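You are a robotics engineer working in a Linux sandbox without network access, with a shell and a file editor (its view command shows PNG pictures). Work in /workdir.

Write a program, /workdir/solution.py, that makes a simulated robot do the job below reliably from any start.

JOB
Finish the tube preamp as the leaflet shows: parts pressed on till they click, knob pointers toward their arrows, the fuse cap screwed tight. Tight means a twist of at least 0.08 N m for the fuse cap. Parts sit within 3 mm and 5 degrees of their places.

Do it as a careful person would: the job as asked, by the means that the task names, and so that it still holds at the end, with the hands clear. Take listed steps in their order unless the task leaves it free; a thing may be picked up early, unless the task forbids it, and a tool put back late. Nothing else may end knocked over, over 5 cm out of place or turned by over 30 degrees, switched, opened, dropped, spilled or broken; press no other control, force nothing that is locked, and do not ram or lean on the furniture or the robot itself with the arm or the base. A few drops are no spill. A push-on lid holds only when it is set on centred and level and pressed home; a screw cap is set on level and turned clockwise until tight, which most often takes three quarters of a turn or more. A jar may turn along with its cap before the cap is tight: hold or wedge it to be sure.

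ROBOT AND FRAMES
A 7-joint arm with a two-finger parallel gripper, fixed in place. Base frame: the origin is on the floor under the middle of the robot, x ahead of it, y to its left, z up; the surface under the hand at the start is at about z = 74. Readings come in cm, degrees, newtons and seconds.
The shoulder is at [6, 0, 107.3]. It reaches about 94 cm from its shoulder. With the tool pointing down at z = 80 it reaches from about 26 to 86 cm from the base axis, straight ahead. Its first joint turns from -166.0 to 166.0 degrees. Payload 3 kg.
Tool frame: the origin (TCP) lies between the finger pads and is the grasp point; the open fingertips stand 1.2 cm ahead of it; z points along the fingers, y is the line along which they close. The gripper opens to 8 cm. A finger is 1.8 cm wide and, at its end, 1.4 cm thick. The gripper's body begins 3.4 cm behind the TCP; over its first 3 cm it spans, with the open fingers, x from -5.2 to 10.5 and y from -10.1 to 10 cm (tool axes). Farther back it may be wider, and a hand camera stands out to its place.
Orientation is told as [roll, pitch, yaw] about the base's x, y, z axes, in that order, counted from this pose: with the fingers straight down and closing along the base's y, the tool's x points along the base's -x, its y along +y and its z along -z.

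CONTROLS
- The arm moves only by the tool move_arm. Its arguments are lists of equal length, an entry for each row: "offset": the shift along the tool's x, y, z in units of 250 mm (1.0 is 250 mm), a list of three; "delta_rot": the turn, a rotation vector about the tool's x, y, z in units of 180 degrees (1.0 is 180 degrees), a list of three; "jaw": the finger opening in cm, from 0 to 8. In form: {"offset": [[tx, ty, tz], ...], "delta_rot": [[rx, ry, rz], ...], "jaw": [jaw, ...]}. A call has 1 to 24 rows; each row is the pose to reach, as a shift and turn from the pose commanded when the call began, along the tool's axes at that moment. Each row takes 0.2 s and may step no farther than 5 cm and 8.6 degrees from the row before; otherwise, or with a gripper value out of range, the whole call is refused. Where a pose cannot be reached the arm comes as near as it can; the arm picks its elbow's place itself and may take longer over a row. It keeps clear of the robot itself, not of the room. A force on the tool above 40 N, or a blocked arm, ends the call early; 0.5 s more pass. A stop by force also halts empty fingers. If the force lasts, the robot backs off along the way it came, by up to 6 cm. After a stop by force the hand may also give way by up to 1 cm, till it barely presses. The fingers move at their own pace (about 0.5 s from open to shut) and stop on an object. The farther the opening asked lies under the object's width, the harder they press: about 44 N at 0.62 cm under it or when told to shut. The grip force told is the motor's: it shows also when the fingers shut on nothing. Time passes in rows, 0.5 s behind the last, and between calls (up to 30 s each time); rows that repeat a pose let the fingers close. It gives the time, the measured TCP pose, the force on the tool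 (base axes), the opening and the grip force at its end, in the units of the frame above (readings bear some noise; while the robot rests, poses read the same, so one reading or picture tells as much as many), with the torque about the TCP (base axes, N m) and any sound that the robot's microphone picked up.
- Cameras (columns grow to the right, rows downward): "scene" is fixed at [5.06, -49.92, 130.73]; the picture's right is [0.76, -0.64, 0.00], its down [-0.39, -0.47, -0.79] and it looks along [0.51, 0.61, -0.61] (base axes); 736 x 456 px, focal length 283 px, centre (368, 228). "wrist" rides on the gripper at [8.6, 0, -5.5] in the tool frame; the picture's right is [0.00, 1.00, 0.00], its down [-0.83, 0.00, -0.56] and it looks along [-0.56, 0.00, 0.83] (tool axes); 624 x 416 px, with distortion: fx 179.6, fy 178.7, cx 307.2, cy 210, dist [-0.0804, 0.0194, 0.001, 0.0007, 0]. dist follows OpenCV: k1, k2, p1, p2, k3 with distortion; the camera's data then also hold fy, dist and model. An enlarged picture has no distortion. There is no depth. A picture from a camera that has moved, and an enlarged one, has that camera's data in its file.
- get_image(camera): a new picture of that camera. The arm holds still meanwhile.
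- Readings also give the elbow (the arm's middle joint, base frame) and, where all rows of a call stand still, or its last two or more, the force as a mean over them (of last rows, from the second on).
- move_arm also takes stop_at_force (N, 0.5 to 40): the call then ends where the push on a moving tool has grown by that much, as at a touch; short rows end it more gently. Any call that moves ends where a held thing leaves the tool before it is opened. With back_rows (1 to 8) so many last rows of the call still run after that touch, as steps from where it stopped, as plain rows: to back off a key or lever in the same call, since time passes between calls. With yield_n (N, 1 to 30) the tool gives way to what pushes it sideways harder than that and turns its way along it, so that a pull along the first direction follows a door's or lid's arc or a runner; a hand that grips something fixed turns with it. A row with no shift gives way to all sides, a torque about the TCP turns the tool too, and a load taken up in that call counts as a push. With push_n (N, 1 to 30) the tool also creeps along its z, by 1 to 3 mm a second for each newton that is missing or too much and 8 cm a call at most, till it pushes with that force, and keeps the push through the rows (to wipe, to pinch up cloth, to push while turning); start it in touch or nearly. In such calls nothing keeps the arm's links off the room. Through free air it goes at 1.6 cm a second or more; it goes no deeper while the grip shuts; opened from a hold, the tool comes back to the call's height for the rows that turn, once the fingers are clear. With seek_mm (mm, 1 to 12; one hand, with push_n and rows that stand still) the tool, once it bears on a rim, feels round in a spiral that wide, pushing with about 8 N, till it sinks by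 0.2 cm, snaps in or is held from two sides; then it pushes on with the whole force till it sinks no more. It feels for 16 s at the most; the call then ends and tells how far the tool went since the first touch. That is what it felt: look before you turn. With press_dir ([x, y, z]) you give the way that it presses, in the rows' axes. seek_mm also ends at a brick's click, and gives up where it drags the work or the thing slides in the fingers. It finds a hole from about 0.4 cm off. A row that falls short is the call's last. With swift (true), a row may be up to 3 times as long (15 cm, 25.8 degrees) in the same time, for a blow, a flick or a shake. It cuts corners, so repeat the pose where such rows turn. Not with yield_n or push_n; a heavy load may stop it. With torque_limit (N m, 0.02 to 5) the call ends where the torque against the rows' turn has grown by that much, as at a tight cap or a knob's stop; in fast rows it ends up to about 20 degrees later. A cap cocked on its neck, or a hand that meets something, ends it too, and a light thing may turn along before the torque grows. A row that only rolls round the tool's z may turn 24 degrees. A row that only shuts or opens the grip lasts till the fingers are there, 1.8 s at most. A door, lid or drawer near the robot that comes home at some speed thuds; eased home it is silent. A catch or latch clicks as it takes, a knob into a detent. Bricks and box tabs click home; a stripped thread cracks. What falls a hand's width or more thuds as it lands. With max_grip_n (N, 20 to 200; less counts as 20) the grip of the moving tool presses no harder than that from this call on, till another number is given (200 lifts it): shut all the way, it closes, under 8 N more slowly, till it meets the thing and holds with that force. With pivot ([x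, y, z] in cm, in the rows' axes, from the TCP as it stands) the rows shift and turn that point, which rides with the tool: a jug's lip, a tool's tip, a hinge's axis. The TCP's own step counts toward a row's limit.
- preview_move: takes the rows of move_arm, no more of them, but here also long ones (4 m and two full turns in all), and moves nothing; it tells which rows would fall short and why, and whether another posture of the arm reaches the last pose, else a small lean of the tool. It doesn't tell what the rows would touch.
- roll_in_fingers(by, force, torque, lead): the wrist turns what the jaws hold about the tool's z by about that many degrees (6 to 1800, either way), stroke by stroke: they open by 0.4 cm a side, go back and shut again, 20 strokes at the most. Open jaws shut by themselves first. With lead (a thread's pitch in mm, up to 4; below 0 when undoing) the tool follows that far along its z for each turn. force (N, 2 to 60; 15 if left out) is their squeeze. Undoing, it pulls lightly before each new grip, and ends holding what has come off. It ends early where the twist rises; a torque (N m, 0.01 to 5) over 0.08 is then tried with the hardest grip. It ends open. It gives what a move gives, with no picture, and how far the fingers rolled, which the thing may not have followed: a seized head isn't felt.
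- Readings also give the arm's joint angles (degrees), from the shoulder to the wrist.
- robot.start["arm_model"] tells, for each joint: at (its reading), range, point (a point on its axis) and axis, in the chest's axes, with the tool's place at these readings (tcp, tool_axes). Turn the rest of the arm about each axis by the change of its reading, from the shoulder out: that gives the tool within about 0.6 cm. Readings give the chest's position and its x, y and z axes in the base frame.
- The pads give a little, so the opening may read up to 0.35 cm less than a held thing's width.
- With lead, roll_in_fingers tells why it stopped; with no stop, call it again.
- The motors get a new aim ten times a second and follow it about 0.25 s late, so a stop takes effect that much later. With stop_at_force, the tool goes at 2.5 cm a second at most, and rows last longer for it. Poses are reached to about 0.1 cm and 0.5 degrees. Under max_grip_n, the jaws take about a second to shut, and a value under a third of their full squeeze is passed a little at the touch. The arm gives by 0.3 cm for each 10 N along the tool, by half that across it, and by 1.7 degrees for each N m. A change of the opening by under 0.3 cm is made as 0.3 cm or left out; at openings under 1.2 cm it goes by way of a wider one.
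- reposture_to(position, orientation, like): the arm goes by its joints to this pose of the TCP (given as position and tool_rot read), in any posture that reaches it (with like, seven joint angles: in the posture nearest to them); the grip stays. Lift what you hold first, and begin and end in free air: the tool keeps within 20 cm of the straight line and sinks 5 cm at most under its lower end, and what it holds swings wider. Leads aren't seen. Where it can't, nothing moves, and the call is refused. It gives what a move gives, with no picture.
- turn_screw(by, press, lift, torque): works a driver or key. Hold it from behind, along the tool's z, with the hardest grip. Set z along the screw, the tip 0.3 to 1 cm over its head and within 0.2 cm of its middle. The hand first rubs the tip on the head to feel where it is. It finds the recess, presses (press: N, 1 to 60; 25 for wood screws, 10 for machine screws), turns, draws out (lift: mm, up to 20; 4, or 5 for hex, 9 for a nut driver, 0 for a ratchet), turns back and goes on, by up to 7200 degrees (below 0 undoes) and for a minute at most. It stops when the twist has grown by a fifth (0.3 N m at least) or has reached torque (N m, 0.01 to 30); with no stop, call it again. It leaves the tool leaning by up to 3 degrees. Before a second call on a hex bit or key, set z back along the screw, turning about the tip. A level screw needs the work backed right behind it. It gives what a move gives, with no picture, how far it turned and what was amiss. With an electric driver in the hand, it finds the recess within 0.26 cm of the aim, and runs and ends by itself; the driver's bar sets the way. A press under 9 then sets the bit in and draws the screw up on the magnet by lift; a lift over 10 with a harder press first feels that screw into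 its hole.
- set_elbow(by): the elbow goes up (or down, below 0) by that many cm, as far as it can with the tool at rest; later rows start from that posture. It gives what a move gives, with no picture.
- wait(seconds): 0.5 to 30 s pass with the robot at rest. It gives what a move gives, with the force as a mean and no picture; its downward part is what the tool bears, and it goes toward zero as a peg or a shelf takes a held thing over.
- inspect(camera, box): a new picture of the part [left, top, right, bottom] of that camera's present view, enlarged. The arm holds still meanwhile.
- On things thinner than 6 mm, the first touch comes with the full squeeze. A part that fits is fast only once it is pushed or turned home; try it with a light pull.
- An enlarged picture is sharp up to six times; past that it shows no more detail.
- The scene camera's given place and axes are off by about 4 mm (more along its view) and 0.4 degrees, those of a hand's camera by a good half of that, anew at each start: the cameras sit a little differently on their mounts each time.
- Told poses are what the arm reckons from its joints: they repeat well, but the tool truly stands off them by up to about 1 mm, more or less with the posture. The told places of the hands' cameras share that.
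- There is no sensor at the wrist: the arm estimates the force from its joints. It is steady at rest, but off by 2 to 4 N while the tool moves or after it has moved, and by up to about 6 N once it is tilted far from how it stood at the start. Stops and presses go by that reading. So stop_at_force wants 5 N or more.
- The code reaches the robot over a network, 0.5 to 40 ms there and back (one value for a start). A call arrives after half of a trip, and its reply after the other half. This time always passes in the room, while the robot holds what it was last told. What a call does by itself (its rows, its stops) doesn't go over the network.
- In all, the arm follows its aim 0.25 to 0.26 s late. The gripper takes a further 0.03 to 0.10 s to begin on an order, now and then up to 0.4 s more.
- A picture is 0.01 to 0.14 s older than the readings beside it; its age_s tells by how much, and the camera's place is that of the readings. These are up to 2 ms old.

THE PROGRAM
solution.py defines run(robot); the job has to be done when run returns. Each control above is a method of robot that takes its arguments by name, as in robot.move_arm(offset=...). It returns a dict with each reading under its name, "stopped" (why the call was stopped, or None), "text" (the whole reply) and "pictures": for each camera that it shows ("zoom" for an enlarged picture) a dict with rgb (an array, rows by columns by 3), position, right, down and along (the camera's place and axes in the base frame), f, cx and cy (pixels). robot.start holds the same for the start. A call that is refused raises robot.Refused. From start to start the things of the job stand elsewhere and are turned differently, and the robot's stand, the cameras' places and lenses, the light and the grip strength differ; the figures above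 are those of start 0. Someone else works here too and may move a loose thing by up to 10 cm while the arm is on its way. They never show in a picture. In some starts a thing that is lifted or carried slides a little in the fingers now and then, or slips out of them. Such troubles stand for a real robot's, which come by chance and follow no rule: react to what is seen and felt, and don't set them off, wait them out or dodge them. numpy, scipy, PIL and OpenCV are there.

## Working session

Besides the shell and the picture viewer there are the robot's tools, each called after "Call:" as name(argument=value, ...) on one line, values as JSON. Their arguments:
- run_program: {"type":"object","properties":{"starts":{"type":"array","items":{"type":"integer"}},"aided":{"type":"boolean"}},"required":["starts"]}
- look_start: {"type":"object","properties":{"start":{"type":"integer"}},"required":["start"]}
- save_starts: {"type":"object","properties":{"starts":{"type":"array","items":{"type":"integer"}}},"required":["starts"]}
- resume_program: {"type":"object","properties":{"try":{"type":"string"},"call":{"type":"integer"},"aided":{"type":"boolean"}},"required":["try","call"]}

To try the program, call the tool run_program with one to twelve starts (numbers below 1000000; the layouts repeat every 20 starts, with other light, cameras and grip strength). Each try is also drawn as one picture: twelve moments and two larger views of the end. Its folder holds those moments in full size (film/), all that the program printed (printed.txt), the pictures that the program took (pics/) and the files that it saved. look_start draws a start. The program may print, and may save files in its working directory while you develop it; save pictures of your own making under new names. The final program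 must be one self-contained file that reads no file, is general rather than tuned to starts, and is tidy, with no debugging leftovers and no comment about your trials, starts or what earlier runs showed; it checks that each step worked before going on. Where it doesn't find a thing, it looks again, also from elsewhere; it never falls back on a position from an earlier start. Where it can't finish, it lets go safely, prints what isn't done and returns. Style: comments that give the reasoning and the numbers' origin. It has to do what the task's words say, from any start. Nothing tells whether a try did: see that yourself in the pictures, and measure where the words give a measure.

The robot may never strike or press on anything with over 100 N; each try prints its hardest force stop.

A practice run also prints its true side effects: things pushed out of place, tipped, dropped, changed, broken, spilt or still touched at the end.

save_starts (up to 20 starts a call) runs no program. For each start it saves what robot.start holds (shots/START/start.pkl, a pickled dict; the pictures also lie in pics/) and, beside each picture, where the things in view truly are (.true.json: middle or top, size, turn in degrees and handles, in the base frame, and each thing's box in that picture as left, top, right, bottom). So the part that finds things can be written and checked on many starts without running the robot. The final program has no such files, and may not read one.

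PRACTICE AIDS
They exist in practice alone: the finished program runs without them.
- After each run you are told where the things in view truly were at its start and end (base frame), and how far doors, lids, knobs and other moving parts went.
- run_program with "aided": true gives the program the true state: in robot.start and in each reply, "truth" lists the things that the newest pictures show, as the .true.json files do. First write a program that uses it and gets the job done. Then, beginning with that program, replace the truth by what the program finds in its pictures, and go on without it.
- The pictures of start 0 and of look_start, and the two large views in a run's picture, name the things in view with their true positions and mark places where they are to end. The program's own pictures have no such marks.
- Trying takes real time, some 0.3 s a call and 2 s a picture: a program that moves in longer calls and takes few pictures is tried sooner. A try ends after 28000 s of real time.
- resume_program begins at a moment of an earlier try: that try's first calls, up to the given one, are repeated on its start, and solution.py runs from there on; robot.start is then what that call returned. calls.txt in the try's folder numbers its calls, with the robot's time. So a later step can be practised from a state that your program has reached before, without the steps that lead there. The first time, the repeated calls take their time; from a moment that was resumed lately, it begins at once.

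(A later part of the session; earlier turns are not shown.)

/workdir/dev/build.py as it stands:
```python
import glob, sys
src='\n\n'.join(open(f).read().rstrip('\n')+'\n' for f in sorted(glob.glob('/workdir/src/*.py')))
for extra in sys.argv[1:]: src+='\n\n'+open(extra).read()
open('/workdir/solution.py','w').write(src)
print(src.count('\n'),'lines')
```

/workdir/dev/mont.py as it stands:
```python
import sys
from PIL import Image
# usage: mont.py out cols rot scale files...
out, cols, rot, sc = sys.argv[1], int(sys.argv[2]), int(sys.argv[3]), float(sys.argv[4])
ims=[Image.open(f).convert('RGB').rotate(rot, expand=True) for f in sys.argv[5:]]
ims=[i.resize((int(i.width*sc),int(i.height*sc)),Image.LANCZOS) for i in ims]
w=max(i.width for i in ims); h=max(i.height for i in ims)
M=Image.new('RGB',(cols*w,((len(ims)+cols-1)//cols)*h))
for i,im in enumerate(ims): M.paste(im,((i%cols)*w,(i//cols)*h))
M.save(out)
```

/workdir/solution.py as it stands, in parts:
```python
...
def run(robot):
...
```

Call:
run_program(starts=[332,433,534,635,736,837,938,1039,1147,1250], aided=false)

```text
start 332: the program ran to its end; ended at 953 s after 610 calls; force stops 0; side effects: none; picture: runs/050_start332/film.png
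truly, at the start (base frame, cm): preamp chassis middle [33.9, 48.3, 78.9], turned 26.0 degrees; small tube middle [19.3, 62.9, 75.8], turned 65.0 degrees; small tube middle [19.3, 81.0, 75.1], turned 124.0 degrees; small tube middle [32.3, 80.4, 75.5], turned -138.0 degrees; tube shield middle [22.4, 64.6, 77.2], turned -45.0 degrees; tube shield middle [27.4, 69.5, 77.2], turned -45.0 degrees; tube shield middle [32.3, 74.5, 77.2], turned -45.0 degrees; large tube middle [68.5, 39.7, 78.9], turned -45.0 degrees; plug-in transformer middle [63.8, 44.3, 77.9], turned -45.0 degrees; gain knob middle [58.5, 39.0, 75.5], turned -45.0 degrees; level knob middle [53.6, 34.1, 75.5], turned -45.0 degrees; fuse cap middle [62.5, 33.7, 76.1], turned -45.0 degrees; tube tray middle [25.4, 72.1, 74.9], turned -45.0 degrees
truly, at the end (base frame, cm): preamp chassis middle [34.0, 48.3, 78.9], turned 26.0 degrees; small tube middle [24.9, 44.0, 81.8], turned -156.0 degrees; small tube middle [30.4, 46.6, 81.8], turned -53.0 degrees; small tube middle [35.8, 49.2, 81.8], turned -175.0 degrees; tube shield middle [30.4, 46.6, 81.7], turned -124.0 degrees; tube shield middle [35.8, 49.2, 81.7], turned -95.0 degrees; tube shield middle [24.9, 44.0, 81.7], turned -14.0 degrees; large tube middle [31.6, 53.2, 83.2], turned -138.0 degrees; plug-in transformer middle [25.4, 50.0, 82.2], turned 61.0 degrees; gain knob middle [28.5, 40.1, 80.0], turned 26.0 degrees; level knob middle [35.7, 43.6, 80.0], turned 25.0 degrees; fuse cap middle [44.3, 48.8, 80.9], turned -178.0 degrees; fittings tray middle [60.8, 36.8, 74.9], turned -45.0 degrees; tube tray middle [25.4, 72.1, 74.9], turned -45.0 degrees; preamp leaflet middle [61.9, 74.8, 87.3], turned -40.0 degrees
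The preamp is finished.

start 433: the program ran to its end; ended at 1075 s after 714 calls; force stops 1, the hardest at 40 N; side effects: none; picture: runs/050_start433/film.png
truly, at the start (base frame, cm): preamp chassis middle [71.0, 2.8, 78.9], turned -102.0 degrees; small tube middle [75.1, 41.8, 75.1], turned 130.0 degrees; small tube middle [64.0, 19.7, 75.8], turned -114.0 degrees; small tube middle [76.9, 23.0, 75.5], turned 122.0 degrees; tube shield middle [61.5, 24.8, 77.2], turned -90.0 degrees; tube shield middle [68.5, 24.8, 77.2], turned -90.0 degrees; tube shield middle [75.4, 24.9, 77.2], turned -90.0 degrees; large tube middle [76.5, -25.4, 78.9], turned -90.0 degrees; plug-in transformer middle [76.5, -18.8, 77.9], turned -90.0 degrees; gain knob middle [69.0, -18.8, 75.5], turned -90.0 degrees; level knob middle [62.0, -18.8, 75.5], turned -90.0 degrees; fuse cap middle [68.0, -25.4, 76.1], turned -90.0 degrees
truly, at the end (base frame, cm): preamp chassis middle [71.0, 2.8, 78.9], turned -102.0 degrees; small tube middle [71.8, 6.7, 81.8], turned -37.0 degrees; small tube middle [70.5, 0.8, 81.8], turned 44.0 degrees; small tube middle [73.1, 12.5, 81.8], turned -10.0 degrees; tube shield middle [71.8, 6.7, 81.7], turned 92.0 degrees; tube shield middle [70.5, 0.8, 81.7], turned -178.0 degrees; tube shield middle [73.1, 12.5, 81.7], turned -28.0 degrees; large tube middle [76.3, 1.6, 83.2], turned 61.0 degrees; plug-in transformer middle [77.6, 8.5, 82.2], turned 53.0 degrees; gain knob middle [67.9, 12.1, 80.0], turned -102.0 degrees; level knob middle [66.2, 4.3, 80.0], turned -103.0 degrees; fuse cap middle [65.0, -5.7, 80.9], turned 6.0 degrees; tube tray middle [69.0, 28.0, 74.9], turned -90.0 degrees; preamp leaflet middle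 [97.6, 4.1, 87.3], turned -90.0 degrees; fittings tray middle [69.0, -22.0, 74.9], turned -90.0 degrees; yellow plug middle [88.7, 30.0, 75.1], turned -90.0 degrees
Trying again: the small tube slipped out of the fingers.
Trying again: the large tube slipped out of the fingers.
The preamp is finished.

start 534: the program ran to its end; ended at 886 s after 591 calls; force stops 0; side effects: none; picture: runs/050_start534/film.png
truly, at the start (base frame, cm): preamp chassis middle [56.2, 9.8, 78.9], turned -17.0 degrees; small tube middle [49.6, 33.1, 75.0], turned 178.0 degrees; small tube middle [67.2, 39.5, 75.9], turned -90.0 degrees; small tube middle [71.2, 42.4, 75.5], turned 143.0 degrees; tube shield middle [56.5, 29.8, 77.2], turned -90.0 degrees; tube shield middle [63.5, 29.8, 77.2], turned -90.0 degrees; tube shield middle [70.5, 29.8, 77.2], turned -90.0 degrees; large tube middle [71.5, -20.4, 78.9], turned -90.0 degrees; plug-in transformer middle [71.5, -13.8, 77.9], turned -90.0 degrees; gain knob middle [64.0, -13.8, 75.5], turned -90.0 degrees; level knob middle [57.0, -13.8, 75.5], turned -90.0 degrees; fuse cap middle [63.0, -20.4, 76.1], turned -90.0 degrees; tube tray middle [64.0, 33.0, 74.9], turned -90.0 degrees
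truly, at the end (base frame, cm): preamp chassis middle [56.2, 9.8, 78.9], turned -17.0 degrees; small tube middle [52.3, 11.0, 81.8], turned 63.0 degrees; small tube middle [46.6, 12.7, 81.8], turned 30.0 degrees; small tube middle [58.1, 9.2, 81.8], turned 171.0 degrees; tube shield middle [52.3, 11.0, 81.7], turned -167.0 degrees; tube shield middle [58.1, 9.2, 81.7], turned -77.0 degrees; tube shield middle [46.6, 12.7, 81.7], turned -67.0 degrees; large tube middle [57.7, 15.0, 83.2], turned 169.0 degrees; plug-in transformer middle [51.0, 16.8, 82.2], turned -142.0 degrees; gain knob middle [46.6, 7.5, 80.0], turned -17.0 degrees; level knob middle [54.2, 5.2, 80.0], turned -17.0 degrees; fuse cap middle [64.1, 3.2, 80.9], turned -32.0 degrees; fittings tray middle [64.0, -17.0, 74.9], turned -90.0 degrees; tube tray middle [64.1, 33.0, 74.9], turned -90.0 degrees; preamp leaflet middle [92.4, 8.9, 87.3], turned -91.0 degrees; green plug middle [83.7, -18.0, 75.1], turned -90.0 degrees
Trying again: the fingers did not get hold of the level knob.
The preamp is finished.

start 635: the program ran to its end; ended at 1036 s after 656 calls; force stops 0; side effects: none; picture: runs/050_start635/film.png
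truly, at the start (base frame, cm): preamp chassis middle [77.3, 13.7, 78.9], turned -178.0 degrees; small tube middle [79.5, 24.0, 75.0], turned 67.0 degrees; small tube middle [78.9, 27.2, 75.0], turned -72.0 degrees; small tube middle [67.2, 23.2, 75.0], turned -104.0 degrees; tube shield middle [71.5, 34.8, 77.2], turned -90.0 degrees; tube shield middle [78.5, 34.8, 77.2], turned -90.0 degrees; tube shield middle [85.5, 34.8, 77.2], turned -90.0 degrees; large tube middle [85.9, -13.8, 78.9], turned -85.0 degrees; plug-in transformer middle [85.2, -7.3, 77.9], turned -85.0 degrees; gain knob middle [77.8, -8.0, 75.5], turned -85.0 degrees; level knob middle [70.8, -8.6, 75.5], turned -85.0 degrees; fuse cap middle [77.4, -14.6, 76.1], turned -85.0 degrees
truly, at the end (base frame, cm): preamp chassis middle [77.2, 13.7, 78.9], turned -178.0 degrees; small tube middle [75.2, 13.6, 81.8], turned -147.0 degrees; small tube middle [87.2, 14.0, 81.8], turned -73.0 degrees; small tube middle [81.2, 13.8, 81.8], turned -39.0 degrees; tube shield middle [87.2, 14.0, 81.7], turned 132.0 degrees; tube shield middle [81.2, 13.8, 81.7], turned -28.0 degrees; tube shield middle [75.2, 13.6, 81.7], turned 107.0 degrees; large tube middle [77.4, 8.3, 83.2], turned 117.0 degrees; plug-in transformer middle [84.4, 8.7, 82.2], turned 17.0 degrees; gain knob middle [85.6, 19.0, 80.0], turned -179.0 degrees; level knob middle [77.6, 18.7, 80.0], turned -179.0 degrees; fuse cap middle [67.6, 17.4, 80.9], turned -83.0 degrees; tube tray middle [79.0, 38.0, 74.9], turned -90.0 degrees; preamp leaflet middle [105.1, 14.5, 87.3], turned -87.0 degrees; yellow plug middle [98.7, 40.0, 75.1], turned -90.0 degrees; fittings tray middle [78.1, -11.2, 74.9], turned -85.0 degrees
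Trying again: the small tube slipped out of the fingers.
Trying again: the small tube was not as it had been seen.
The preamp is finished.

start 736: the program ran to its end; ended at 1007 s after 634 calls; force stops 0; side effects: none; picture: runs/050_start736/film.png
truly, at the start (base frame, cm): preamp chassis middle [64.2, 3.4, 78.9], turned 92.0 degrees; small tube middle [53.0, 32.5, 75.5], turned 0.0 degrees; small tube middle [74.0, 33.9, 75.9], turned -148.0 degrees; small tube middle [74.4, 25.5, 75.8], turned 116.0 degrees; tube shield middle [56.5, 24.8, 77.2], turned -90.0 degrees; tube shield middle [63.5, 24.8, 77.2], turned -90.0 degrees; tube shield middle [70.5, 24.8, 77.2], turned -90.0 degrees; large tube middle [71.5, -25.4, 78.9], turned -90.0 degrees; plug-in transformer middle [71.5, -18.8, 77.9], turned -90.0 degrees; gain knob middle [64.0, -18.8, 75.5], turned -90.0 degrees; level knob middle [57.0, -18.8, 75.5], turned -90.0 degrees; fuse cap middle [63.0, -25.4, 76.1], turned -90.0 degrees
truly, at the end (base frame, cm): preamp chassis middle [64.2, 3.4, 78.9], turned 92.0 degrees; small tube middle [64.1, 5.4, 81.8], turned -2.0 degrees; small tube middle [64.3, -0.6, 81.8], turned -159.0 degrees; small tube middle [64.5, -6.6, 81.8], turned 42.0 degrees; tube shield middle [64.5, -6.6, 81.7], turned -58.0 degrees; tube shield middle [64.3, -0.6, 81.7], turned 32.0 degrees; tube shield middle [64.1, 5.4, 81.7], turned -2.0 degrees; large tube middle [58.8, 3.2, 83.2], turned -22.0 degrees; plug-in transformer middle [59.2, -3.8, 82.2], turned -52.0 degrees; gain knob middle [69.5, -4.9, 80.0], turned 94.0 degrees; level knob middle [69.2, 3.1, 80.0], turned 92.0 degrees; fuse cap middle [67.8, 13.1, 80.9], turned 171.0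 degrees; preamp leaflet middle [93.3, 2.5, 87.3], turned -89.0 degrees; fittings tray middle [64.0, -22.0, 74.9], turned -90.0 degrees; tube tray middle [63.9, 27.9, 74.9], turned -90.0 degrees; green plug middle [83.6, -23.0, 75.1], turned -90.0 degrees
The preamp is finished.

start 837: the program ran to its end; ended at 1001 s after 644 calls; force stops 0; side effects: none; picture: runs/050_start837/film.png
truly, at the start (base frame, cm): preamp chassis middle [57.9, 11.5, 78.9], turned 93.0 degrees; small tube middle [64.4, 26.4, 75.0], turned 91.0 degrees; small tube middle [48.5, 44.0, 75.1], turned 161.0 degrees; small tube middle [57.6, 32.5, 75.5], turned 94.0 degrees; tube shield middle [56.5, 34.8, 77.2], turned -90.0 degrees; tube shield middle [63.5, 34.8, 77.2], turned -90.0 degrees; tube shield middle [70.5, 34.8, 77.2], turned -90.0 degrees; large tube middle [71.5, -15.4, 78.9], turned -90.0 degrees; plug-in transformer middle [71.5, -8.8, 77.9], turned -90.0 degrees; gain knob middle [64.0, -8.8, 75.5], turned -90.0 degrees; level knob middle [57.0, -8.8, 75.5], turned -90.0 degrees; fuse cap middle [63.0, -15.4, 76.1], turned -90.0 degrees; fittings tray middle [64.0, -12.0, 74.9], turned -90.0 degrees
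truly, at the end (base frame, cm): preamp chassis middle [57.9, 11.5, 78.9], turned 93.0 degrees; small tube middle [58.1, 7.5, 81.8], turned 45.0 degrees; small tube middle [57.8, 13.5, 81.8], turned -109.0 degrees; small tube middle [58.4, 1.5, 81.8], turned 133.0 degrees; tube shield middle [58.4, 1.5, 81.7], turned 152.0 degrees; tube shield middle [57.8, 13.5, 81.7], turned -112.0 degrees; tube shield middle [58.1, 7.5, 81.7], turned 63.0 degrees; large tube middle [52.5, 11.2, 83.2], turned 63.0 degrees; plug-in transformer middle [53.1, 4.2, 82.2], turned -112.0 degrees; gain knob middle [63.4, 3.2, 80.0], turned 93.0 degrees; level knob middle [63.0, 11.2, 80.0], turned 94.0 degrees; fuse cap middle [61.4, 21.1, 80.9], turned 79.0 degrees; fittings tray middle [64.0, -12.0, 74.9], turned -90.0 degrees; preamp leaflet middle [93.0, 13.0, 87.3], turned -90.0 degrees; tube tray middle [64.0, 38.0, 74.9], turned -90.0 degrees; green plug middle [83.7, -13.0, 75.1], turned -90.0 degrees
Trying again: the small tube was not as it had been seen.
The preamp is finished.

start 938: the program ran to its end; ended at 946 s after 597 calls; force stops 0; side effects: none; picture: runs/050_start938/film.png
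truly, at the start (base frame, cm): preamp chassis middle [41.0, 44.4, 78.9], turned -151.0 degrees; small tube middle [18.2, 67.1, 75.9], turned -45.0 degrees; small tube middle [34.8, 77.5, 75.5], turned -155.0 degrees; small tube middle [31.2, 70.8, 75.5], turned 120.0 degrees; tube shield middle [26.0, 61.0, 77.2], turned -45.0 degrees; tube shield middle [30.9, 66.0, 77.2], turned -45.0 degrees; tube shield middle [35.9, 70.9, 77.2], turned -45.0 degrees; large tube middle [70.7, 35.5, 78.9], turned -44.0 degrees; plug-in transformer middle [65.9, 40.1, 77.9], turned -44.0 degrees; gain knob middle [60.7, 34.7, 75.5], turned -44.0 degrees; level knob middle [55.8, 29.7, 75.5], turned -44.0 degrees; fuse cap middle [64.7, 29.4, 76.1], turned -44.0 degrees
truly, at the end (base frame, cm): preamp chassis middle [41.0, 44.3, 78.9], turned -151.0 degrees; small tube middle [44.5, 46.3, 81.8], turned 77.0 degrees; small tube middle [39.3, 43.4, 81.8], turned -119.0 degrees; small tube middle [49.8, 49.2, 81.8], turned 13.0 degrees; tube shield middle [44.5, 46.3, 81.7], turned -166.0 degrees; tube shield middle [39.3, 43.4, 81.7], turned 89.0 degrees; tube shield middle [49.8, 49.2, 81.7], turned 25.0 degrees; large tube middle [43.7, 39.6, 83.2], turned -145.0 degrees; plug-in transformer middle [49.7, 43.2, 82.2], turned -155.0 degrees; gain knob middle [46.0, 52.9, 80.0], turned -151.0 degrees; level knob middle [39.0, 49.0, 80.0], turned -152.0 degrees; fuse cap middle [30.8, 43.2, 80.9], turned 117.0 degrees; tube tray middle [29.0, 68.6, 74.9], turned -45.0 degrees; preamp leaflet middle [66.2, 70.2, 87.3], turned -48.0 degrees; fittings tray middle [63.0, 32.5, 74.9], turned -44.0 degrees
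The preamp is finished.

start 1039: the program ran to its end; ended at 899 s after 562 calls; force stops 0; side effects: none; picture: runs/050_start1039/film.png
truly, at the start (base frame, cm): preamp chassis middle [49.3, 38.4, 78.9], turned -36.0 degrees; small tube middle [43.7, 62.0, 75.5], turned 115.0 degrees; small tube middle [50.5, 66.0, 75.8], turned 76.0 degrees; small tube middle [32.7, 42.9, 75.0], turned 87.0 degrees; tube shield middle [33.0, 54.0, 77.2], turned -45.0 degrees; tube shield middle [38.0, 58.9, 77.2], turned -45.0 degrees; tube shield middle [42.8, 64.1, 77.2], turned -46.0 degrees; large tube middle [78.9, 29.8, 78.9], turned -45.0 degrees; plug-in transformer middle [74.3, 34.5, 77.9], turned -45.0 degrees; gain knob middle [69.0, 29.2, 75.5], turned -45.0 degrees; level knob middle [64.0, 24.2, 75.5], turned -45.0 degrees; fuse cap middle [72.9, 23.8, 76.1], turned -45.0 degrees
truly, at the end (base frame, cm): preamp chassis middle [49.3, 38.4, 78.9], turned -36.0 degrees; small tube middle [46.0, 40.7, 81.8], turned -28.0 degrees; small tube middle [50.9, 37.2, 81.8], turned -51.0 degrees; small tube middle [41.2, 44.3, 81.8], turned 85.0 degrees; tube shield middle [41.2, 44.3, 81.7], turned -51.0 degrees; tube shield middle [46.0, 40.7, 81.7], turned -86.0 degrees; tube shield middle [50.9, 37.2, 81.7], turned 23.0 degrees; large tube middle [52.4, 42.8, 83.2], turned -31.0 degrees; plug-in transformer middle [46.7, 46.7, 82.2], turned -1.0 degrees; gain knob middle [39.5, 39.3, 80.0], turned -35.0 degrees; level knob middle [45.9, 34.6, 80.0], turned -36.0 degrees; fuse cap middle [54.6, 29.6, 80.9], turned 90.0 degrees; fittings tray middle [71.2, 26.9, 74.9], turned -45.0 degrees; tube tray middle [36.1, 61.5, 74.9],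 turned -45.0 degrees; preamp leaflet middle [74.5, 64.0, 87.3], turned -45.0 degrees
The preamp is finished.

start 1147: the program ran to its end; ended at 845 s after 571 calls; force stops 0; side effects: none; picture: runs/050_start1147/film.png
truly, at the start (base frame, cm): preamp chassis middle [66.3, 17.9, 78.9], turned -1.0 degrees; fuse middle [54.5, -10.1, 76.1], turned -91.0 degrees; small tube middle [56.5, 46.5, 77.8], turned -90.0 degrees; small tube middle [75.7, 37.4, 76.0], turned 101.0 degrees; small tube middle [65.4, 57.9, 75.1], turned 101.0 degrees; tube shield middle [56.5, 39.8, 77.2], turned -90.0 degrees; tube shield middle [63.5, 39.8, 77.2], turned -90.0 degrees; tube shield middle [70.5, 39.8, 77.2], turned -90.0 degrees; large tube middle [70.4, -10.4, 78.9], turned -91.0 degrees; plug-in transformer middle [70.6, -3.8, 77.9], turned -91.0 degrees; gain knob middle [63.1, -3.7, 75.5], turned -91.0 degrees; level knob middle [56.1, -3.5, 75.5], turned -91.0 degrees; fuse cap middle [62.0, -10.3, 76.1], turned -91.0 degrees; fittings tray middle [63.0, -6.9, 74.9], turned -91.0 degrees
truly, at the end (base frame, cm): preamp chassis middle [66.3, 17.9, 78.9], turned -1.0 degrees; small tube middle [68.3, 17.9, 81.8], turned -100.0 degrees; small tube middle [62.3, 18.0, 81.8], turned 116.0 degrees; small tube middle [56.3, 18.1, 81.8], turned -89.0 degrees; tube shield middle [68.3, 17.9, 81.7], turned -76.0 degrees; tube shield middle [62.3, 18.0, 81.7], turned -31.0 degrees; tube shield middle [56.3, 18.1, 81.7], turned -81.0 degrees; large tube middle [66.4, 23.3, 83.2], turned 19.0 degrees; plug-in transformer middle [59.4, 23.2, 82.2], turned 20.0 degrees; gain knob middle [57.7, 13.1, 80.0], turned -1.0 degrees; level knob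 middle [65.7, 12.9, 80.0], turned -1.0 degrees; fuse cap middle [75.7, 13.7, 80.9], turned 107.0 degrees; fittings tray middle [63.0, -6.9, 74.9], turned -91.0 degrees; preamp leaflet middle [92.3, 18.8, 87.3], turned -92.0 degrees; tube tray middle [64.0, 43.0, 74.9], turned -90.0 degrees; green patch lead middle [93.4, -10.0, 74.8]
The preamp is finished.

start 1250: the program ran to its end; ended at 1248 s after 807 calls; force stops 0; side effects: none; picture: runs/050_start1250/film.png
truly, at the start (base frame, cm): preamp chassis middle [61.6, 17.8, 78.9], turned 115.0 degrees; small tube middle [57.5, 49.0, 76.1], turned -59.0 degrees; small tube middle [79.5, 47.1, 75.5], turned 170.0 degrees; small tube middle [50.7, 42.1, 75.1], turned -41.0 degrees; tube shield middle [61.5, 39.8, 77.2], turned -90.0 degrees; tube shield middle [68.5, 39.8, 77.2], turned -90.0 degrees; tube shield middle [75.5, 39.8, 77.2], turned -90.0 degrees; large tube middle [76.5, -10.4, 78.9], turned -90.0 degrees; plug-in transformer middle [76.5, -3.8, 77.9], turned -90.0 degrees; gain knob middle [69.0, -3.8, 75.5], turned -90.0 degrees; level knob middle [62.0, -3.8, 75.5], turned -90.0 degrees; fuse cap middle [68.0, -10.4, 76.1], turned -90.0 degrees; fittings tray middle [69.0, -7.0, 74.9], turned -90.0 degrees
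truly, at the end (base frame, cm): preamp chassis middle [61.5, 17.8, 78.9], turned 115.0 degrees; small tube middle [63.2, 14.2, 81.8], turned -77.0 degrees; small tube middle [65.7, 8.7, 81.8], turned 145.0 degrees; small tube middle [60.7, 19.7, 81.8], turned 31.0 degrees; tube shield middle [63.2, 14.2, 81.7], turned -65.0 degrees; tube shield middle [60.7, 19.7, 81.7], turned -15.0 degrees; tube shield middle [65.7, 8.7, 81.7], turned 76.0 degrees; large tube middle [56.6, 15.6, 83.2], turned 130.0 degrees; plug-in transformer middle [59.7, 9.3, 82.2], turned 11.0 degrees; gain knob middle [69.6, 12.2, 80.0], turned 115.0 degrees; level knob middle [66.3, 19.5, 80.0], turned 116.0 degrees; fuse cap middle [61.2, 28.1, 80.9], turned -146.0 degrees; preamp leaflet middle [96.7, 18.0, 87.3], turned -89.0 degrees; tube tray middle [69.0, 43.0, 74.9], turned -90.0 degrees; fittings tray middle [69.0, -7.0, 74.9], turned -90.0 degrees; yellow plug middle [88.7, 45.0, 75.1], turned -90.0 degrees
Trying again: the gain knob points beside its arrow.
Trying again: the level knob points beside its arrow.
The preamp is finished.
```

View /workdir/runs/050_start433/film.png

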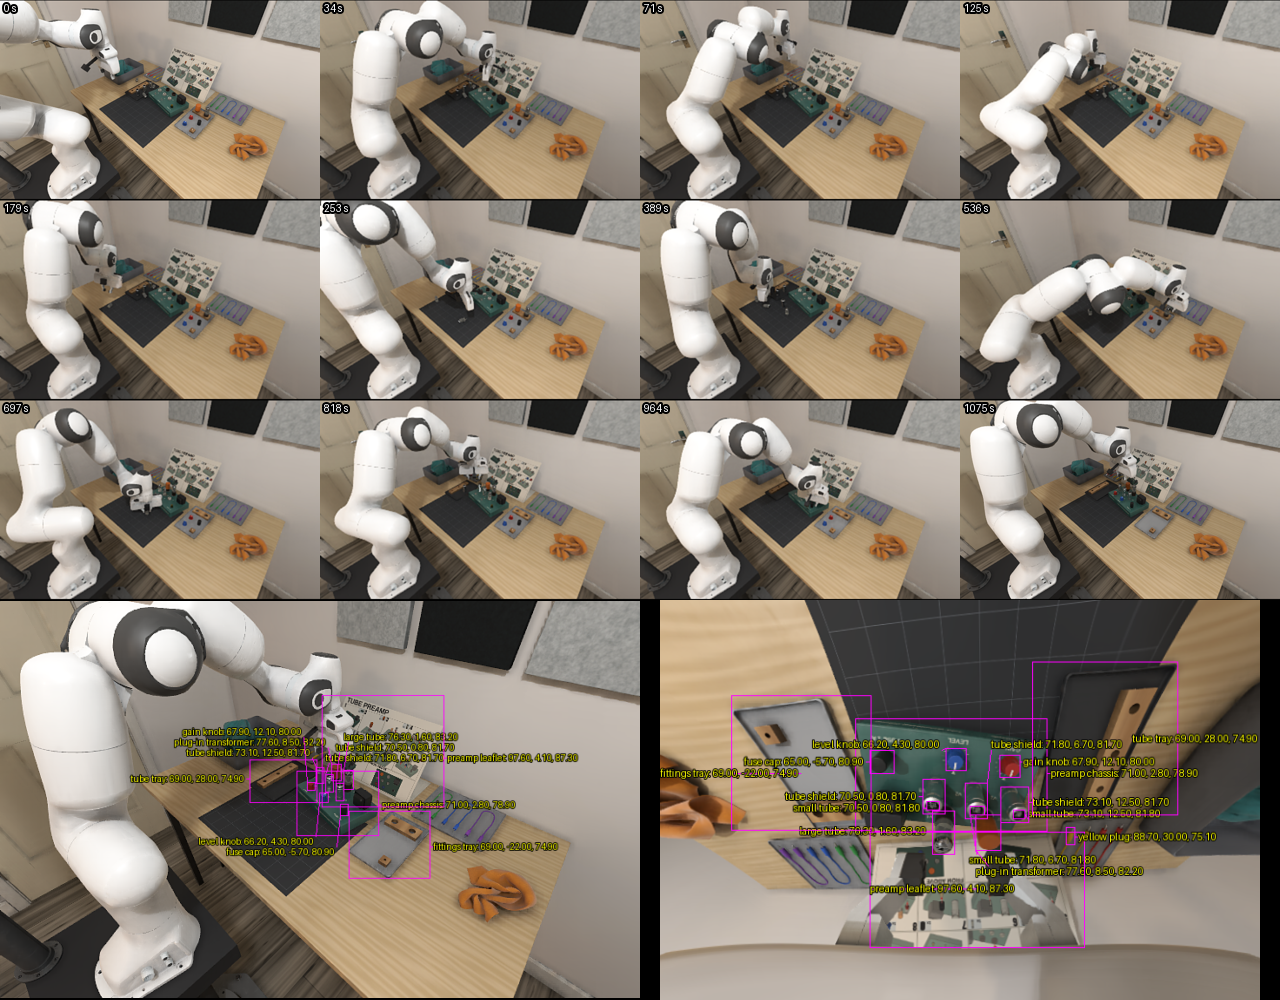

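```bash
cd /workdir; python3 - <<'E'
import glob, subprocess
calls=[l.split() for l in open('runs/050_start433/calls.txt') if l.strip()]
print({len(c) for c in calls}, {c[3] for c in calls})
ins=[c for c in calls if c[3]=='inspect']
pics=sorted(glob.glob('runs/050_start433/pics/*_zoom.png'))
print(len(ins), len(pics))
sel=[(c[0],c[1],p) for c,p in zip(ins,pics) if 100<int(c[0])<640]
print([s[0] for s in sel])
subprocess.run(['python3','dev/mont.py','/tmp/m433.png','9','0','0.3']+[s[2] for s in sel])
E
ls runs/050_start433; sed -n 1595,1602p solution.py; sed -n 1965,2107p solution.py
```

```text
{4} {'roll_in_fingers', 'move_arm', 'inspect'}
101 101
['105', '109', '127', '132', '136', '155', '173', '178', '182', '186', '204', '220', '232', '236', '241', '246', '251', '255', '259', '263', '279', '284', '289', '309', '320', '322', '342', '351', '356', '360', '365', '375', '377', '382', '384', '390', '392', '412', '423', '425', '443', '454', '456', '471', '483', '485', '498', '508', '510', '517', '533', '544', '546', '552', '567', '577', '579', '586', '602', '613', '615', '626', '630']
calls.txt
film
film.png
pics
printed.txt
solution.py
    def check_hold(self):
        """Notices a part that has slipped out: the fingers have closed past its width."""
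        arm, world = self.arm, self.world
        if world.held and arm.width < world.grip.width - min(0.6, world.grip.width / 2):
            part, world.held = world.held, None
            part.frame, part.lost = arm.tool @ world.in_hand, True
            raise Trouble(f"the {part.kind.name} slipped out of the fingers")

    def set_down(self, goal):
        """Lowers the held part till it bears, which may be up to 0.8 lower than reckoned."""
        arm, world, part = self.arm, self.world, self.world.held
        self.travel(self.holding_at(shifted(goal, 3 * Z)))
        arm.feel_to(self.holding_at(shifted(goal, 0.5 * Z)))
        # In rows this short, the move ends within a few newtons of the touch.
        arm.move(self.holding_at(shifted(goal, -0.8 * Z)), 0.12, stop_at_force=7)
        self.check_hold()
        part.frame = shifted(goal, (arm.tool @ world.in_hand - goal)[:3, 3] * (1, 1, 0))
        self.let_go(world.grip.opening + 0.6)
        # It may roll; and which way a knob points, or which end of the cap is up, is best seen now.
        part.lost = not part.upright or part.kind.squat

    def put_aside(self):
        """Frees the hand after a mishap, after which the part is looked at afresh."""
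        part = self.world.held
        self.set_down(self.planner.goal_of_held(None))
        part.lost = True

    def install(self, socket):
        """Sets the held part into a socket, and presses or screws it home."""
        arm, world, kind = self.arm, self.world, self.world.held.kind
        # Its foot first meets the socket, or what stands in it already.
        entry = max([kind.rim] + [other.kind.home + other.kind.height for other in world.parts
                                  if other.socket == socket]) - kind.home
        goal = self.bring_over(socket, max(entry + 1.5, 6))
        since = len(arm.sounds)
        arm.feel_to(self.holding_at(shifted(goal, (entry + 0.6) * Z)))
        self.check_hold()
        arm.settle(self.holding_at(shifted(goal, (entry + 0.5) * Z)))
        self.check_hold()
        home = self.lower_in(goal, since) and (kind in (FUSE, FUSE_CAP) or self.press_home(since))
        # Loaded, the arm would jump when the fingers open.
        arm.move(shifted(arm.tool, GIVE * arm.force))
        if not home or arm.heard("pop", since):
            arm.move(shifted(arm.tool, (entry + 2) * Z), 0.5)
            self.check_hold()
            raise Trouble(f"the {kind.name} did not go home")
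        self.finish(goal, socket)

    def push(self, rows, force, relief=0.0, **options):
        """Presses straight down, however the tool leans, with its aim shifted by `relief`."""
        arm = self.arm
        arm.follow(np.tile(shifted(arm.tool, relief), (rows, 1, 1)), push_n=force,
                   press_dir=(-arm.tool[2, :3]).tolist(), **options)
        self.check_hold()

    def lower_in(self, goal, since):
        """Lowers the held part into its socket, seeking the way in where it bears on the rim;
        returns whether it has clicked, or come to rest more than half way in."""
        def height():
            return (arm.tool @ self.world.in_hand - goal)[2, 3]

        arm, kind, searches = self.arm, self.world.held.kind, 0
        # Deeper than 1.5 below its seat, it has no socket under it.
        while height() > -1.5 and not (arm.heard("snap", since) or arm.heard("pop", since)):
            before = height()
            self.push(int(np.clip(before / 0.35 + 3, 4, 20)), LIGHT_PUSH)  # it creeps 0.35 a row
            if before - height() > 0.3:
                continue
            if height() < (kind.rim - kind.home) / 2:
                return not arm.heard("pop", since)
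            searches += 1
            if searches > 4:
                break
            if not (kind is SHIELD and searches < 4 and self.centre_shield(goal)):
                self.push(3, LIGHT_PUSH, seek_mm=4)
        return arm.heard("snap", since) and not arm.heard("pop", since)

    def centre_shield(self, goal):
        """Centres a shield that bears on its socket's rim, if the camera can see it there.

        It goes on within 0.1 of the middle, but from 0.25 off it levers the tube out of its
        catch, with less force than the arm can feel. So a blind search is the last resort.
        """
        arm, socket = self.arm, goal[:3, 3] - SHIELD.home * Z
        view = arm.look(socket + Z, 3.5)
        facing = pose(spin(Z, bearing_of(view.eye - socket)), socket)
        (flange, foot), shares = zip(*[
            fit(arc, facing, [view], (0.2, 0.2, *[0.01] * 4), FINE_REACHES, self.world.on_deck())
            for arc in (FLANGE, SHIELD_FOOT)])
        offset = (foot - flange)[:3, 3]
        if min(shares) < 0.4 or length(offset) > 0.35:
            return False
        raised = shifted(arm.tool, 0.5 * Z)
        arm.move(raised)
        arm.settle(shifted(raised, -offset))
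        return True

    def press_home(self, since):
        """Presses ever harder till the part clicks; the transformer takes about 27 N, and the
        others 20."""
        arm = self.arm
        for force in (16, 20, 24, 27, 30):
            if not arm.heard("snap", since):
                # Under load the arm strays sideways, which would jam the part.
                self.push(8, force, GIVE * arm.force * (1, 1, 0))
        # The push ends at 30 N; each 0.1 farther adds about 3 N, short of the stop at 40.
        for _ in range(2):
            if not arm.heard("snap", since):
                arm.move(shifted(arm.tool, -0.1 * Z))
                arm.stay(3)
        return arm.heard("snap", since)

    def screw_tight(self):
        """Turns the cap, which takes about three turns, till the wrist feels the twist asked."""
        arm = self.arm
        for _ in range(4):
            arm.note(arm.robot.roll_in_fingers(by=700, force=20, torque=TIGHT, lead=1.2))
            if arm.stopped and "twist" in arm.stopped:
                return True
        return False

    def finish(self, seat, socket):
        """Leaves a part that is home, and checks that it stays so."""
        world, part, kind = self.world, self.world.held, self.world.held.kind
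        tight = kind is not FUSE_CAP or self.screw_tight()
        part.frame = seat
        self.let_go(min(world.grip.opening, world.grip.width + 1.4))  # its neighbours are close
        if not tight:
            part.lost = True
            raise Trouble(f"the {kind.name} does not get tight")
        if kind is FUSE or kind.pointer:  # no click tells that it is in, or where it points
            frame, as_expected = self.refit(part)
            if not as_expected:
                part.lost = True
                self.find(part)
                frame = part.frame
            if frame[2, 2] < UPRIGHT or not is_at(frame, seat):
                raise Trouble(f"the {kind.name} did not stay in its socket")
            part.frame = pose(frame[:3, :3], seat[:3, 3])
            if kind.pointer and abs(turn_between(seat, frame)[2]) > POINTER_ERROR:
                raise Trouble(f"the {kind.name} points beside its arrow")
        part.socket = socket

    def withstands_pull(self):
        """Tries the held part with about 6 N; a tube's catch bears little more."""
        arm, before = self.arm, self.arm.tool
        arm.move(shifted(before, 0.25 * Z), 0.15)
        risen = (arm.tool - before)[2, 3]
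        arm.move(shifted(arm.tool, GIVE * arm.force))
        return risen < 0.12
```

View /tmp/m433.png

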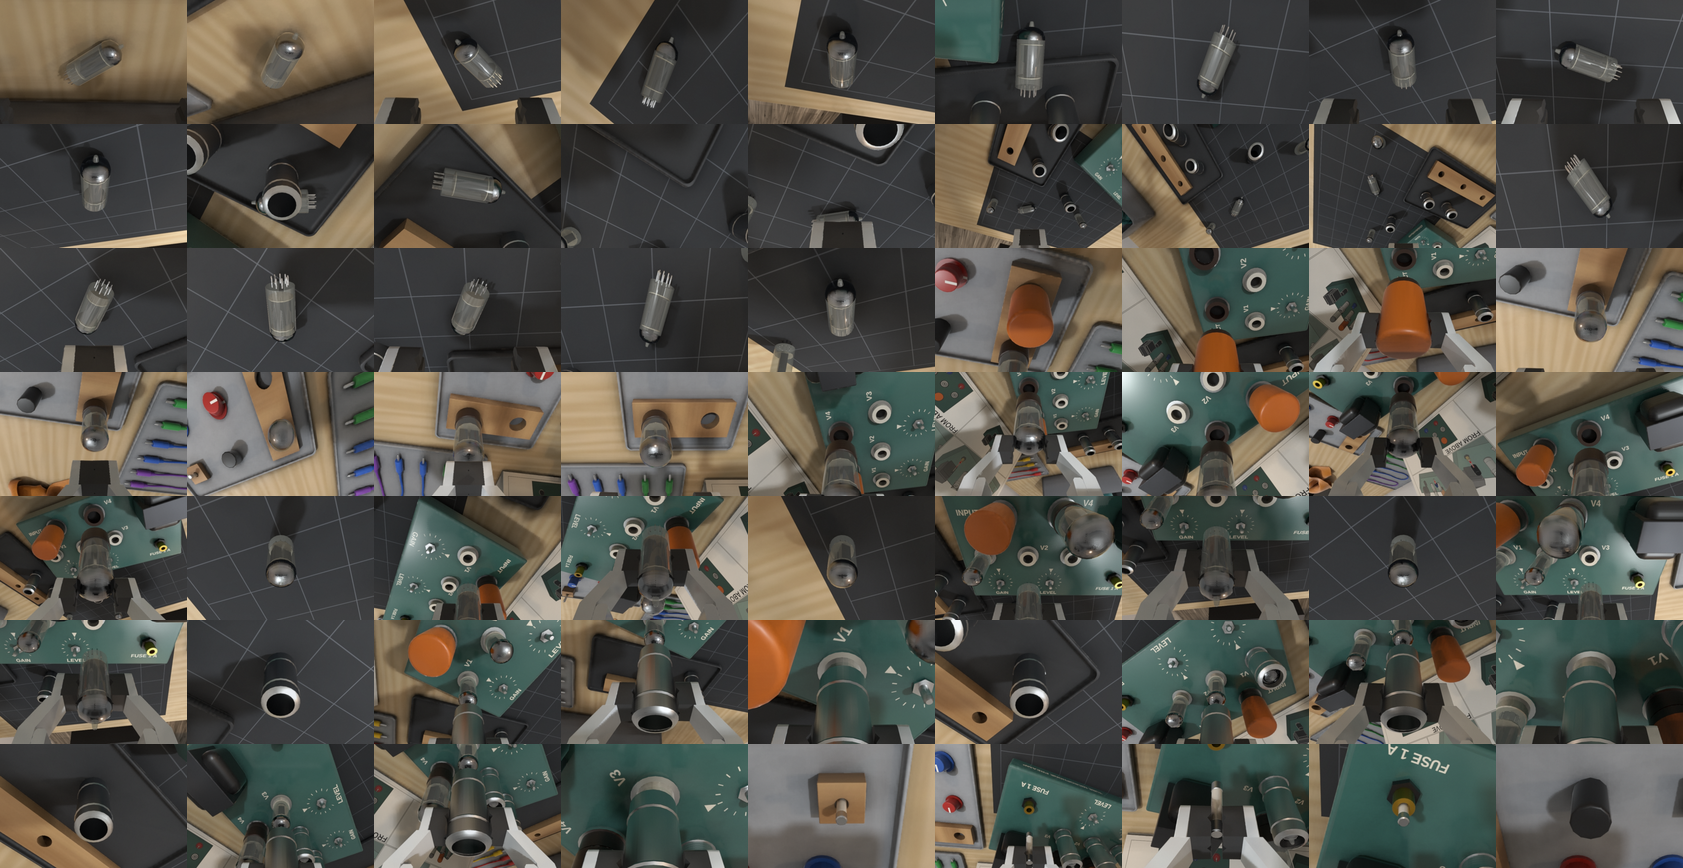

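```bash
cd /workdir; python3 - <<'E'
calls=[l.split() for l in open('runs/050_start433/calls.txt') if l.strip()]
t=0; line=''
for c in calls:
    d=float(c[1])-t; t=float(c[1])
    if c[3]=='inspect':
        if len(line.split())>7: print(line)
        line='after %s: '%c[0]
    else: line+='%.1f '%d
print(line)
E
sed -n 1047,1060p solution.py
```

```text
after 109: 3.0 1.2 1.3 1.6 1.3 1.2 2.7 2.7 1.3 1.6 2.0 1.3 1.8 1.3 2.0 0.7 0.7 
after 136: 2.8 1.1 1.3 1.7 1.4 0.9 4.4 4.3 0.9 1.5 2.4 1.3 1.7 1.3 6.1 3.1 0.7 0.7 
after 155: 2.8 1.1 1.3 1.7 1.4 4.7 1.1 1.6 1.5 1.4 1.7 1.3 1.1 2.9 2.7 0.7 0.8 
after 186: 3.0 1.3 1.3 1.6 1.1 4.6 0.7 1.8 2.1 1.3 1.8 1.1 8.3 3.2 2.9 0.7 0.7 
after 204: 2.9 1.1 1.4 1.7 1.1 3.2 0.9 1.5 1.9 1.3 1.6 1.3 7.3 0.9 0.7 
after 220: 3.0 1.1 1.3 1.8 1.3 0.9 4.1 0.9 1.5 0.7 0.8 
after 263: 2.9 1.2 1.3 1.5 1.4 1.7 0.9 1.7 2.2 1.4 1.7 1.3 1.2 0.8 0.7 
after 289: 3.0 1.3 1.3 1.6 1.1 0.9 2.8 2.5 1.1 1.5 2.1 1.3 1.7 1.3 1.3 3.1 3.1 0.9 0.8 
after 309: 3.0 1.3 1.3 1.5 1.3 1.2 2.7 2.7 0.9 0.8 
after 322: 2.5 0.7 0.8 0.7 0.7 1.9 1.3 2.2 2.1 2.1 2.2 0.7 1.7 1.5 1.4 2.8 2.5 0.7 0.8 
after 342: 2.7 1.4 1.3 2.0 1.6 0.8 1.3 0.7 
after 365: 2.8 1.3 1.3 1.5 1.4 1.1 3.9 1.0 0.7 
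after 392: 2.4 0.7 0.8 0.7 0.7 1.9 1.6 3.2 1.3 2.2 0.7 1.7 1.8 1.3 4.1 3.5 3.5 1.6 0.7 
after 412: 2.9 1.3 1.4 1.7 1.3 1.0 3.5 3.3 0.8 0.7 
after 425: 2.6 0.8 0.7 0.7 0.7 1.7 1.4 2.1 0.7 1.8 1.7 1.3 3.7 3.4 3.1 0.9 0.7 
after 443: 3.0 1.1 1.4 1.5 1.3 1.0 2.7 2.8 0.7 0.8 
after 456: 2.6 0.7 1.7 1.4 2.1 0.7 1.8 1.7 1.3 4.2 3.7 4.2 0.9 0.8 
after 471: 2.8 1.1 1.3 1.7 1.3 1.0 3.5 3.4 3.3 0.7 0.7 
after 485: 2.7 0.8 1.7 1.3 2.2 0.7 1.7 1.8 1.4 2.1 1.0 0.7 
after 498: 3.0 1.1 1.3 1.8 1.3 1.3 2.7 0.9 0.7 
after 510: 1.1 0.7 0.7 4.5 1.6 0.7 
after 517: 0.8 0.7 0.7 0.7 0.8 1.7 1.3 2.1 0.8 1.7 1.5 1.1 2.5 0.9 1.5 
after 533: 3.0 1.1 1.3 1.8 1.3 1.2 3.1 3.1 1.0 0.7 
after 552: 0.8 0.7 0.7 2.0 1.3 2.1 0.7 1.8 1.5 1.1 3.3 3.2 0.9 0.7 
after 567: 2.8 1.3 1.4 1.5 1.3 1.5 3.4 1.0 0.7 
after 579: 1.1 0.7 0.7 4.5 1.6 0.7 
after 586: 0.8 0.7 0.7 0.8 0.7 1.7 1.3 2.1 0.8 1.7 1.6 1.3 2.2 1.1 0.7 
after 602: 2.9 1.1 0.8 1.3 1.7 1.1 1.0 2.9 0.7 0.8 
after 615: 2.3 0.7 0.7 2.3 1.4 0.7 2.2 1.5 1.3 0.7 
after 630: 3.0 1.3 1.4 1.5 1.3 1.2 3.1 0.9 0.7 
after 642: 1.8 0.7 0.7 0.7 0.8 2.7 1.3 0.8 39.0 34.5 1.2 1.5 1.3 1.5 1.1 0.8 
after 659: 2.9 1.2 1.3 1.7 1.3 1.2 3.7 1.0 0.7 
after 671: 2.4 0.8 0.7 0.7 0.9 1.9 1.3 2.1 0.8 1.5 1.5 1.4 0.7 
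after 690: 3.1 1.1 1.5 1.7 1.4 1.1 2.9 1.0 0.7 
after 702: 2.4 0.8 1.9 1.3 2.1 0.7 1.8 1.5 1.1 0.8 
after 713: 1.4 
    def note(self, reply):
        rotation = Rotation.from_euler("xyz", reply["tool_rot"], degrees=True).as_matrix()
        self.tool = pose(rotation @ DOWN, reply["position"])
        self.joints = np.array(reply["joint angles"], float)
        self.width, self.stopped = reply["gripper_width"], reply["stopped"]
        self.force = np.array(reply.get("mean force", reply["force"]))
        self.sounds.append(str(reply.get("heard", "")))
        if "pop" in self.sounds[-1]:
            self.pops.append((self.tool, self.width))

    def heard(self, sound, since):
        """Whether a sound came with any reply from that count of replies on."""
        return any(sound in sounds for sounds in self.sounds[since:])
```

```bash
cd /workdir; cat > solution.py <<'E'
def run(robot):
    s = robot.start
    print({k: s.get(k) for k in ('position', 'force', 'gripper_width', 'stopped', 'heard')})
E
```

```text
(no output)
```

Call:
resume_program(try="050_start433", call=402, aided=true)

```text
start 433: the program ran to its end; ended at 581 s after 0 calls; force stops 1, the hardest at 40 N; side effects: pa rectifier is still touched; picture: runs/051_start433/film.png
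truly, at the start (base frame, cm): preamp chassis middle [71.0, 2.8, 78.9], turned -102.0 degrees; small tube middle [75.1, 41.8, 75.1], turned 130.0 degrees; small tube middle [64.0, 19.7, 75.8], turned -114.0 degrees; small tube middle [76.9, 23.0, 75.5], turned 122.0 degrees; tube shield middle [61.5, 24.8, 77.2], turned -90.0 degrees; tube shield middle [68.5, 24.8, 77.2], turned -90.0 degrees; tube shield middle [75.4, 24.9, 77.2], turned -90.0 degrees; large tube middle [76.5, -25.4, 78.9], turned -90.0 degrees; plug-in transformer middle [76.5, -18.8, 77.9], turned -90.0 degrees; gain knob middle [69.0, -18.8, 75.5], turned -90.0 degrees; level knob middle [62.0, -18.8, 75.5], turned -90.0 degrees; fuse cap middle [68.0, -25.4, 76.1], turned -90.0 degrees
truly, at the end (base frame, cm): preamp chassis middle [71.0, 2.8, 78.9], turned -102.0 degrees; fuse middle [60.5, -25.4, 76.1], turned -90.0 degrees; small tube middle [46.3, 31.0, 76.6], turned -45.0 degrees; small tube middle [52.2, 5.0, 76.6], turned 112.0 degrees; small tube middle [44.3, 13.0, 76.6], turned -47.0 degrees; tube shield middle [68.5, 24.8, 77.2], turned -90.0 degrees; tube shield middle [56.3, 13.0, 76.7], turned -10.0 degrees; large tube middle [76.3, 1.6, 83.2], turned 61.0 degrees; plug-in transformer middle [77.6, 8.5, 82.2], turned 54.0 degrees; gain knob middle [69.0, -18.8, 75.5], turned -90.0 degrees; level knob middle [62.0, -18.8, 75.5], turned -90.0 degrees; fuse cap middle [68.0, -25.4, 76.1], turned -90.0 degrees; preamp leaflet middle [97.6, 4.1, 87.3], turned -90.0 degrees; fittings tray middle [69.0, -22.0, 74.9], turned -90.0 degrees; green plug middle [88.6, -23.0, 75.1], turned -90.0 degrees; tube tray middle [69.0, 28.0, 74.9], turned -90.0 degrees
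{'position': [76.25, 1.6, 87.33], 'force': [-6.5, 0.1, 15.8], 'gripper_width': 2.75, 'stopped': None, 'heard': 'snap'}
```

Call:
resume_program(try="050_start433", call=346, aided=true)

```text
start 433: the program ran to its end; ended at 511 s after 0 calls; force stops 1, the hardest at 40 N; side effects: pa rectifier is still touched; picture: runs/052_start433/film.png
truly, at the start (base frame, cm): preamp chassis middle [71.0, 2.8, 78.9], turned -102.0 degrees; small tube middle [75.1, 41.8, 75.1], turned 130.0 degrees; small tube middle [64.0, 19.7, 75.8], turned -114.0 degrees; small tube middle [76.9, 23.0, 75.5], turned 122.0 degrees; tube shield middle [61.5, 24.8, 77.2], turned -90.0 degrees; tube shield middle [68.5, 24.8, 77.2], turned -90.0 degrees; tube shield middle [75.4, 24.9, 77.2], turned -90.0 degrees; large tube middle [76.5, -25.4, 78.9], turned -90.0 degrees; plug-in transformer middle [76.5, -18.8, 77.9], turned -90.0 degrees; gain knob middle [69.0, -18.8, 75.5], turned -90.0 degrees; level knob middle [62.0, -18.8, 75.5], turned -90.0 degrees; fuse cap middle [68.0, -25.4, 76.1], turned -90.0 degrees
truly, at the end (base frame, cm): preamp chassis middle [71.0, 2.8, 78.9], turned -102.0 degrees; fuse middle [60.5, -25.4, 76.1], turned -90.0 degrees; small tube middle [46.3, 31.0, 76.6], turned -45.0 degrees; small tube middle [52.2, 5.0, 76.6], turned 112.0 degrees; small tube middle [44.3, 13.0, 76.6], turned -47.0 degrees; large tube middle [76.3, -24.5, 79.2], turned -89.0 degrees; plug-in transformer middle [77.6, 8.5, 82.2], turned 54.0 degrees; gain knob middle [69.0, -18.8, 75.5], turned -90.0 degrees; level knob middle [62.0, -18.8, 75.5], turned -90.0 degrees; fuse cap middle [68.0, -25.4, 76.1], turned -90.0 degrees; fittings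 tray middle [69.0, -22.0, 74.9], turned -90.0 degrees; green plug middle [88.6, -27.0, 75.1], turned -90.0 degrees; green plug middle [88.6, -23.0, 75.1], turned -90.0 degrees; blue plug middle [88.6, -31.0, 75.1], turned -90.0 degrees; blue plug middle [88.6, -35.0, 75.1], turned -90.0 degrees; purple plug middle [88.6, -39.0, 75.1], turned -90.0 degrees
{'position': [76.37, -25.45, 83.54], 'force': [0.0, -1.5, -0.1], 'gripper_width': 2.49, 'stopped': 'stopped in row 5: the force on the tool passed its limit at 40 N (the readings are from after the stop); the commanded pose is now the measured one', 'heard': None}
```

```bash
cd /workdir; python3 dev/build.py; md5sum solution.py runs/050_start433/solution.py runs/041_start216/solution.py; python3 -m py_compile solution.py && echo compiles; cat runs/041_start*/printed.txt runs/042_start*/printed.txt runs/050_start*/printed.txt | sort | uniq -c
```

```text
2200 lines
18132496848860d66b6d97032c45b2f9  solution.py
18132496848860d66b6d97032c45b2f9  runs/050_start433/solution.py
18132496848860d66b6d97032c45b2f9  runs/041_start216/solution.py
compiles
     30 The preamp is finished.
      1 Trying again: the fingers did not get hold of the level knob.
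      6 Trying again: the fingers did not get hold of the small tube.
      2 Trying again: the gain knob points beside its arrow.
      1 Trying again: the large tube slipped out of the fingers.
      3 Trying again: the level knob points beside its arrow.
      2 Trying again: the small tube slipped out of the fingers.
      3 Trying again: the small tube was not as it had been seen.
```

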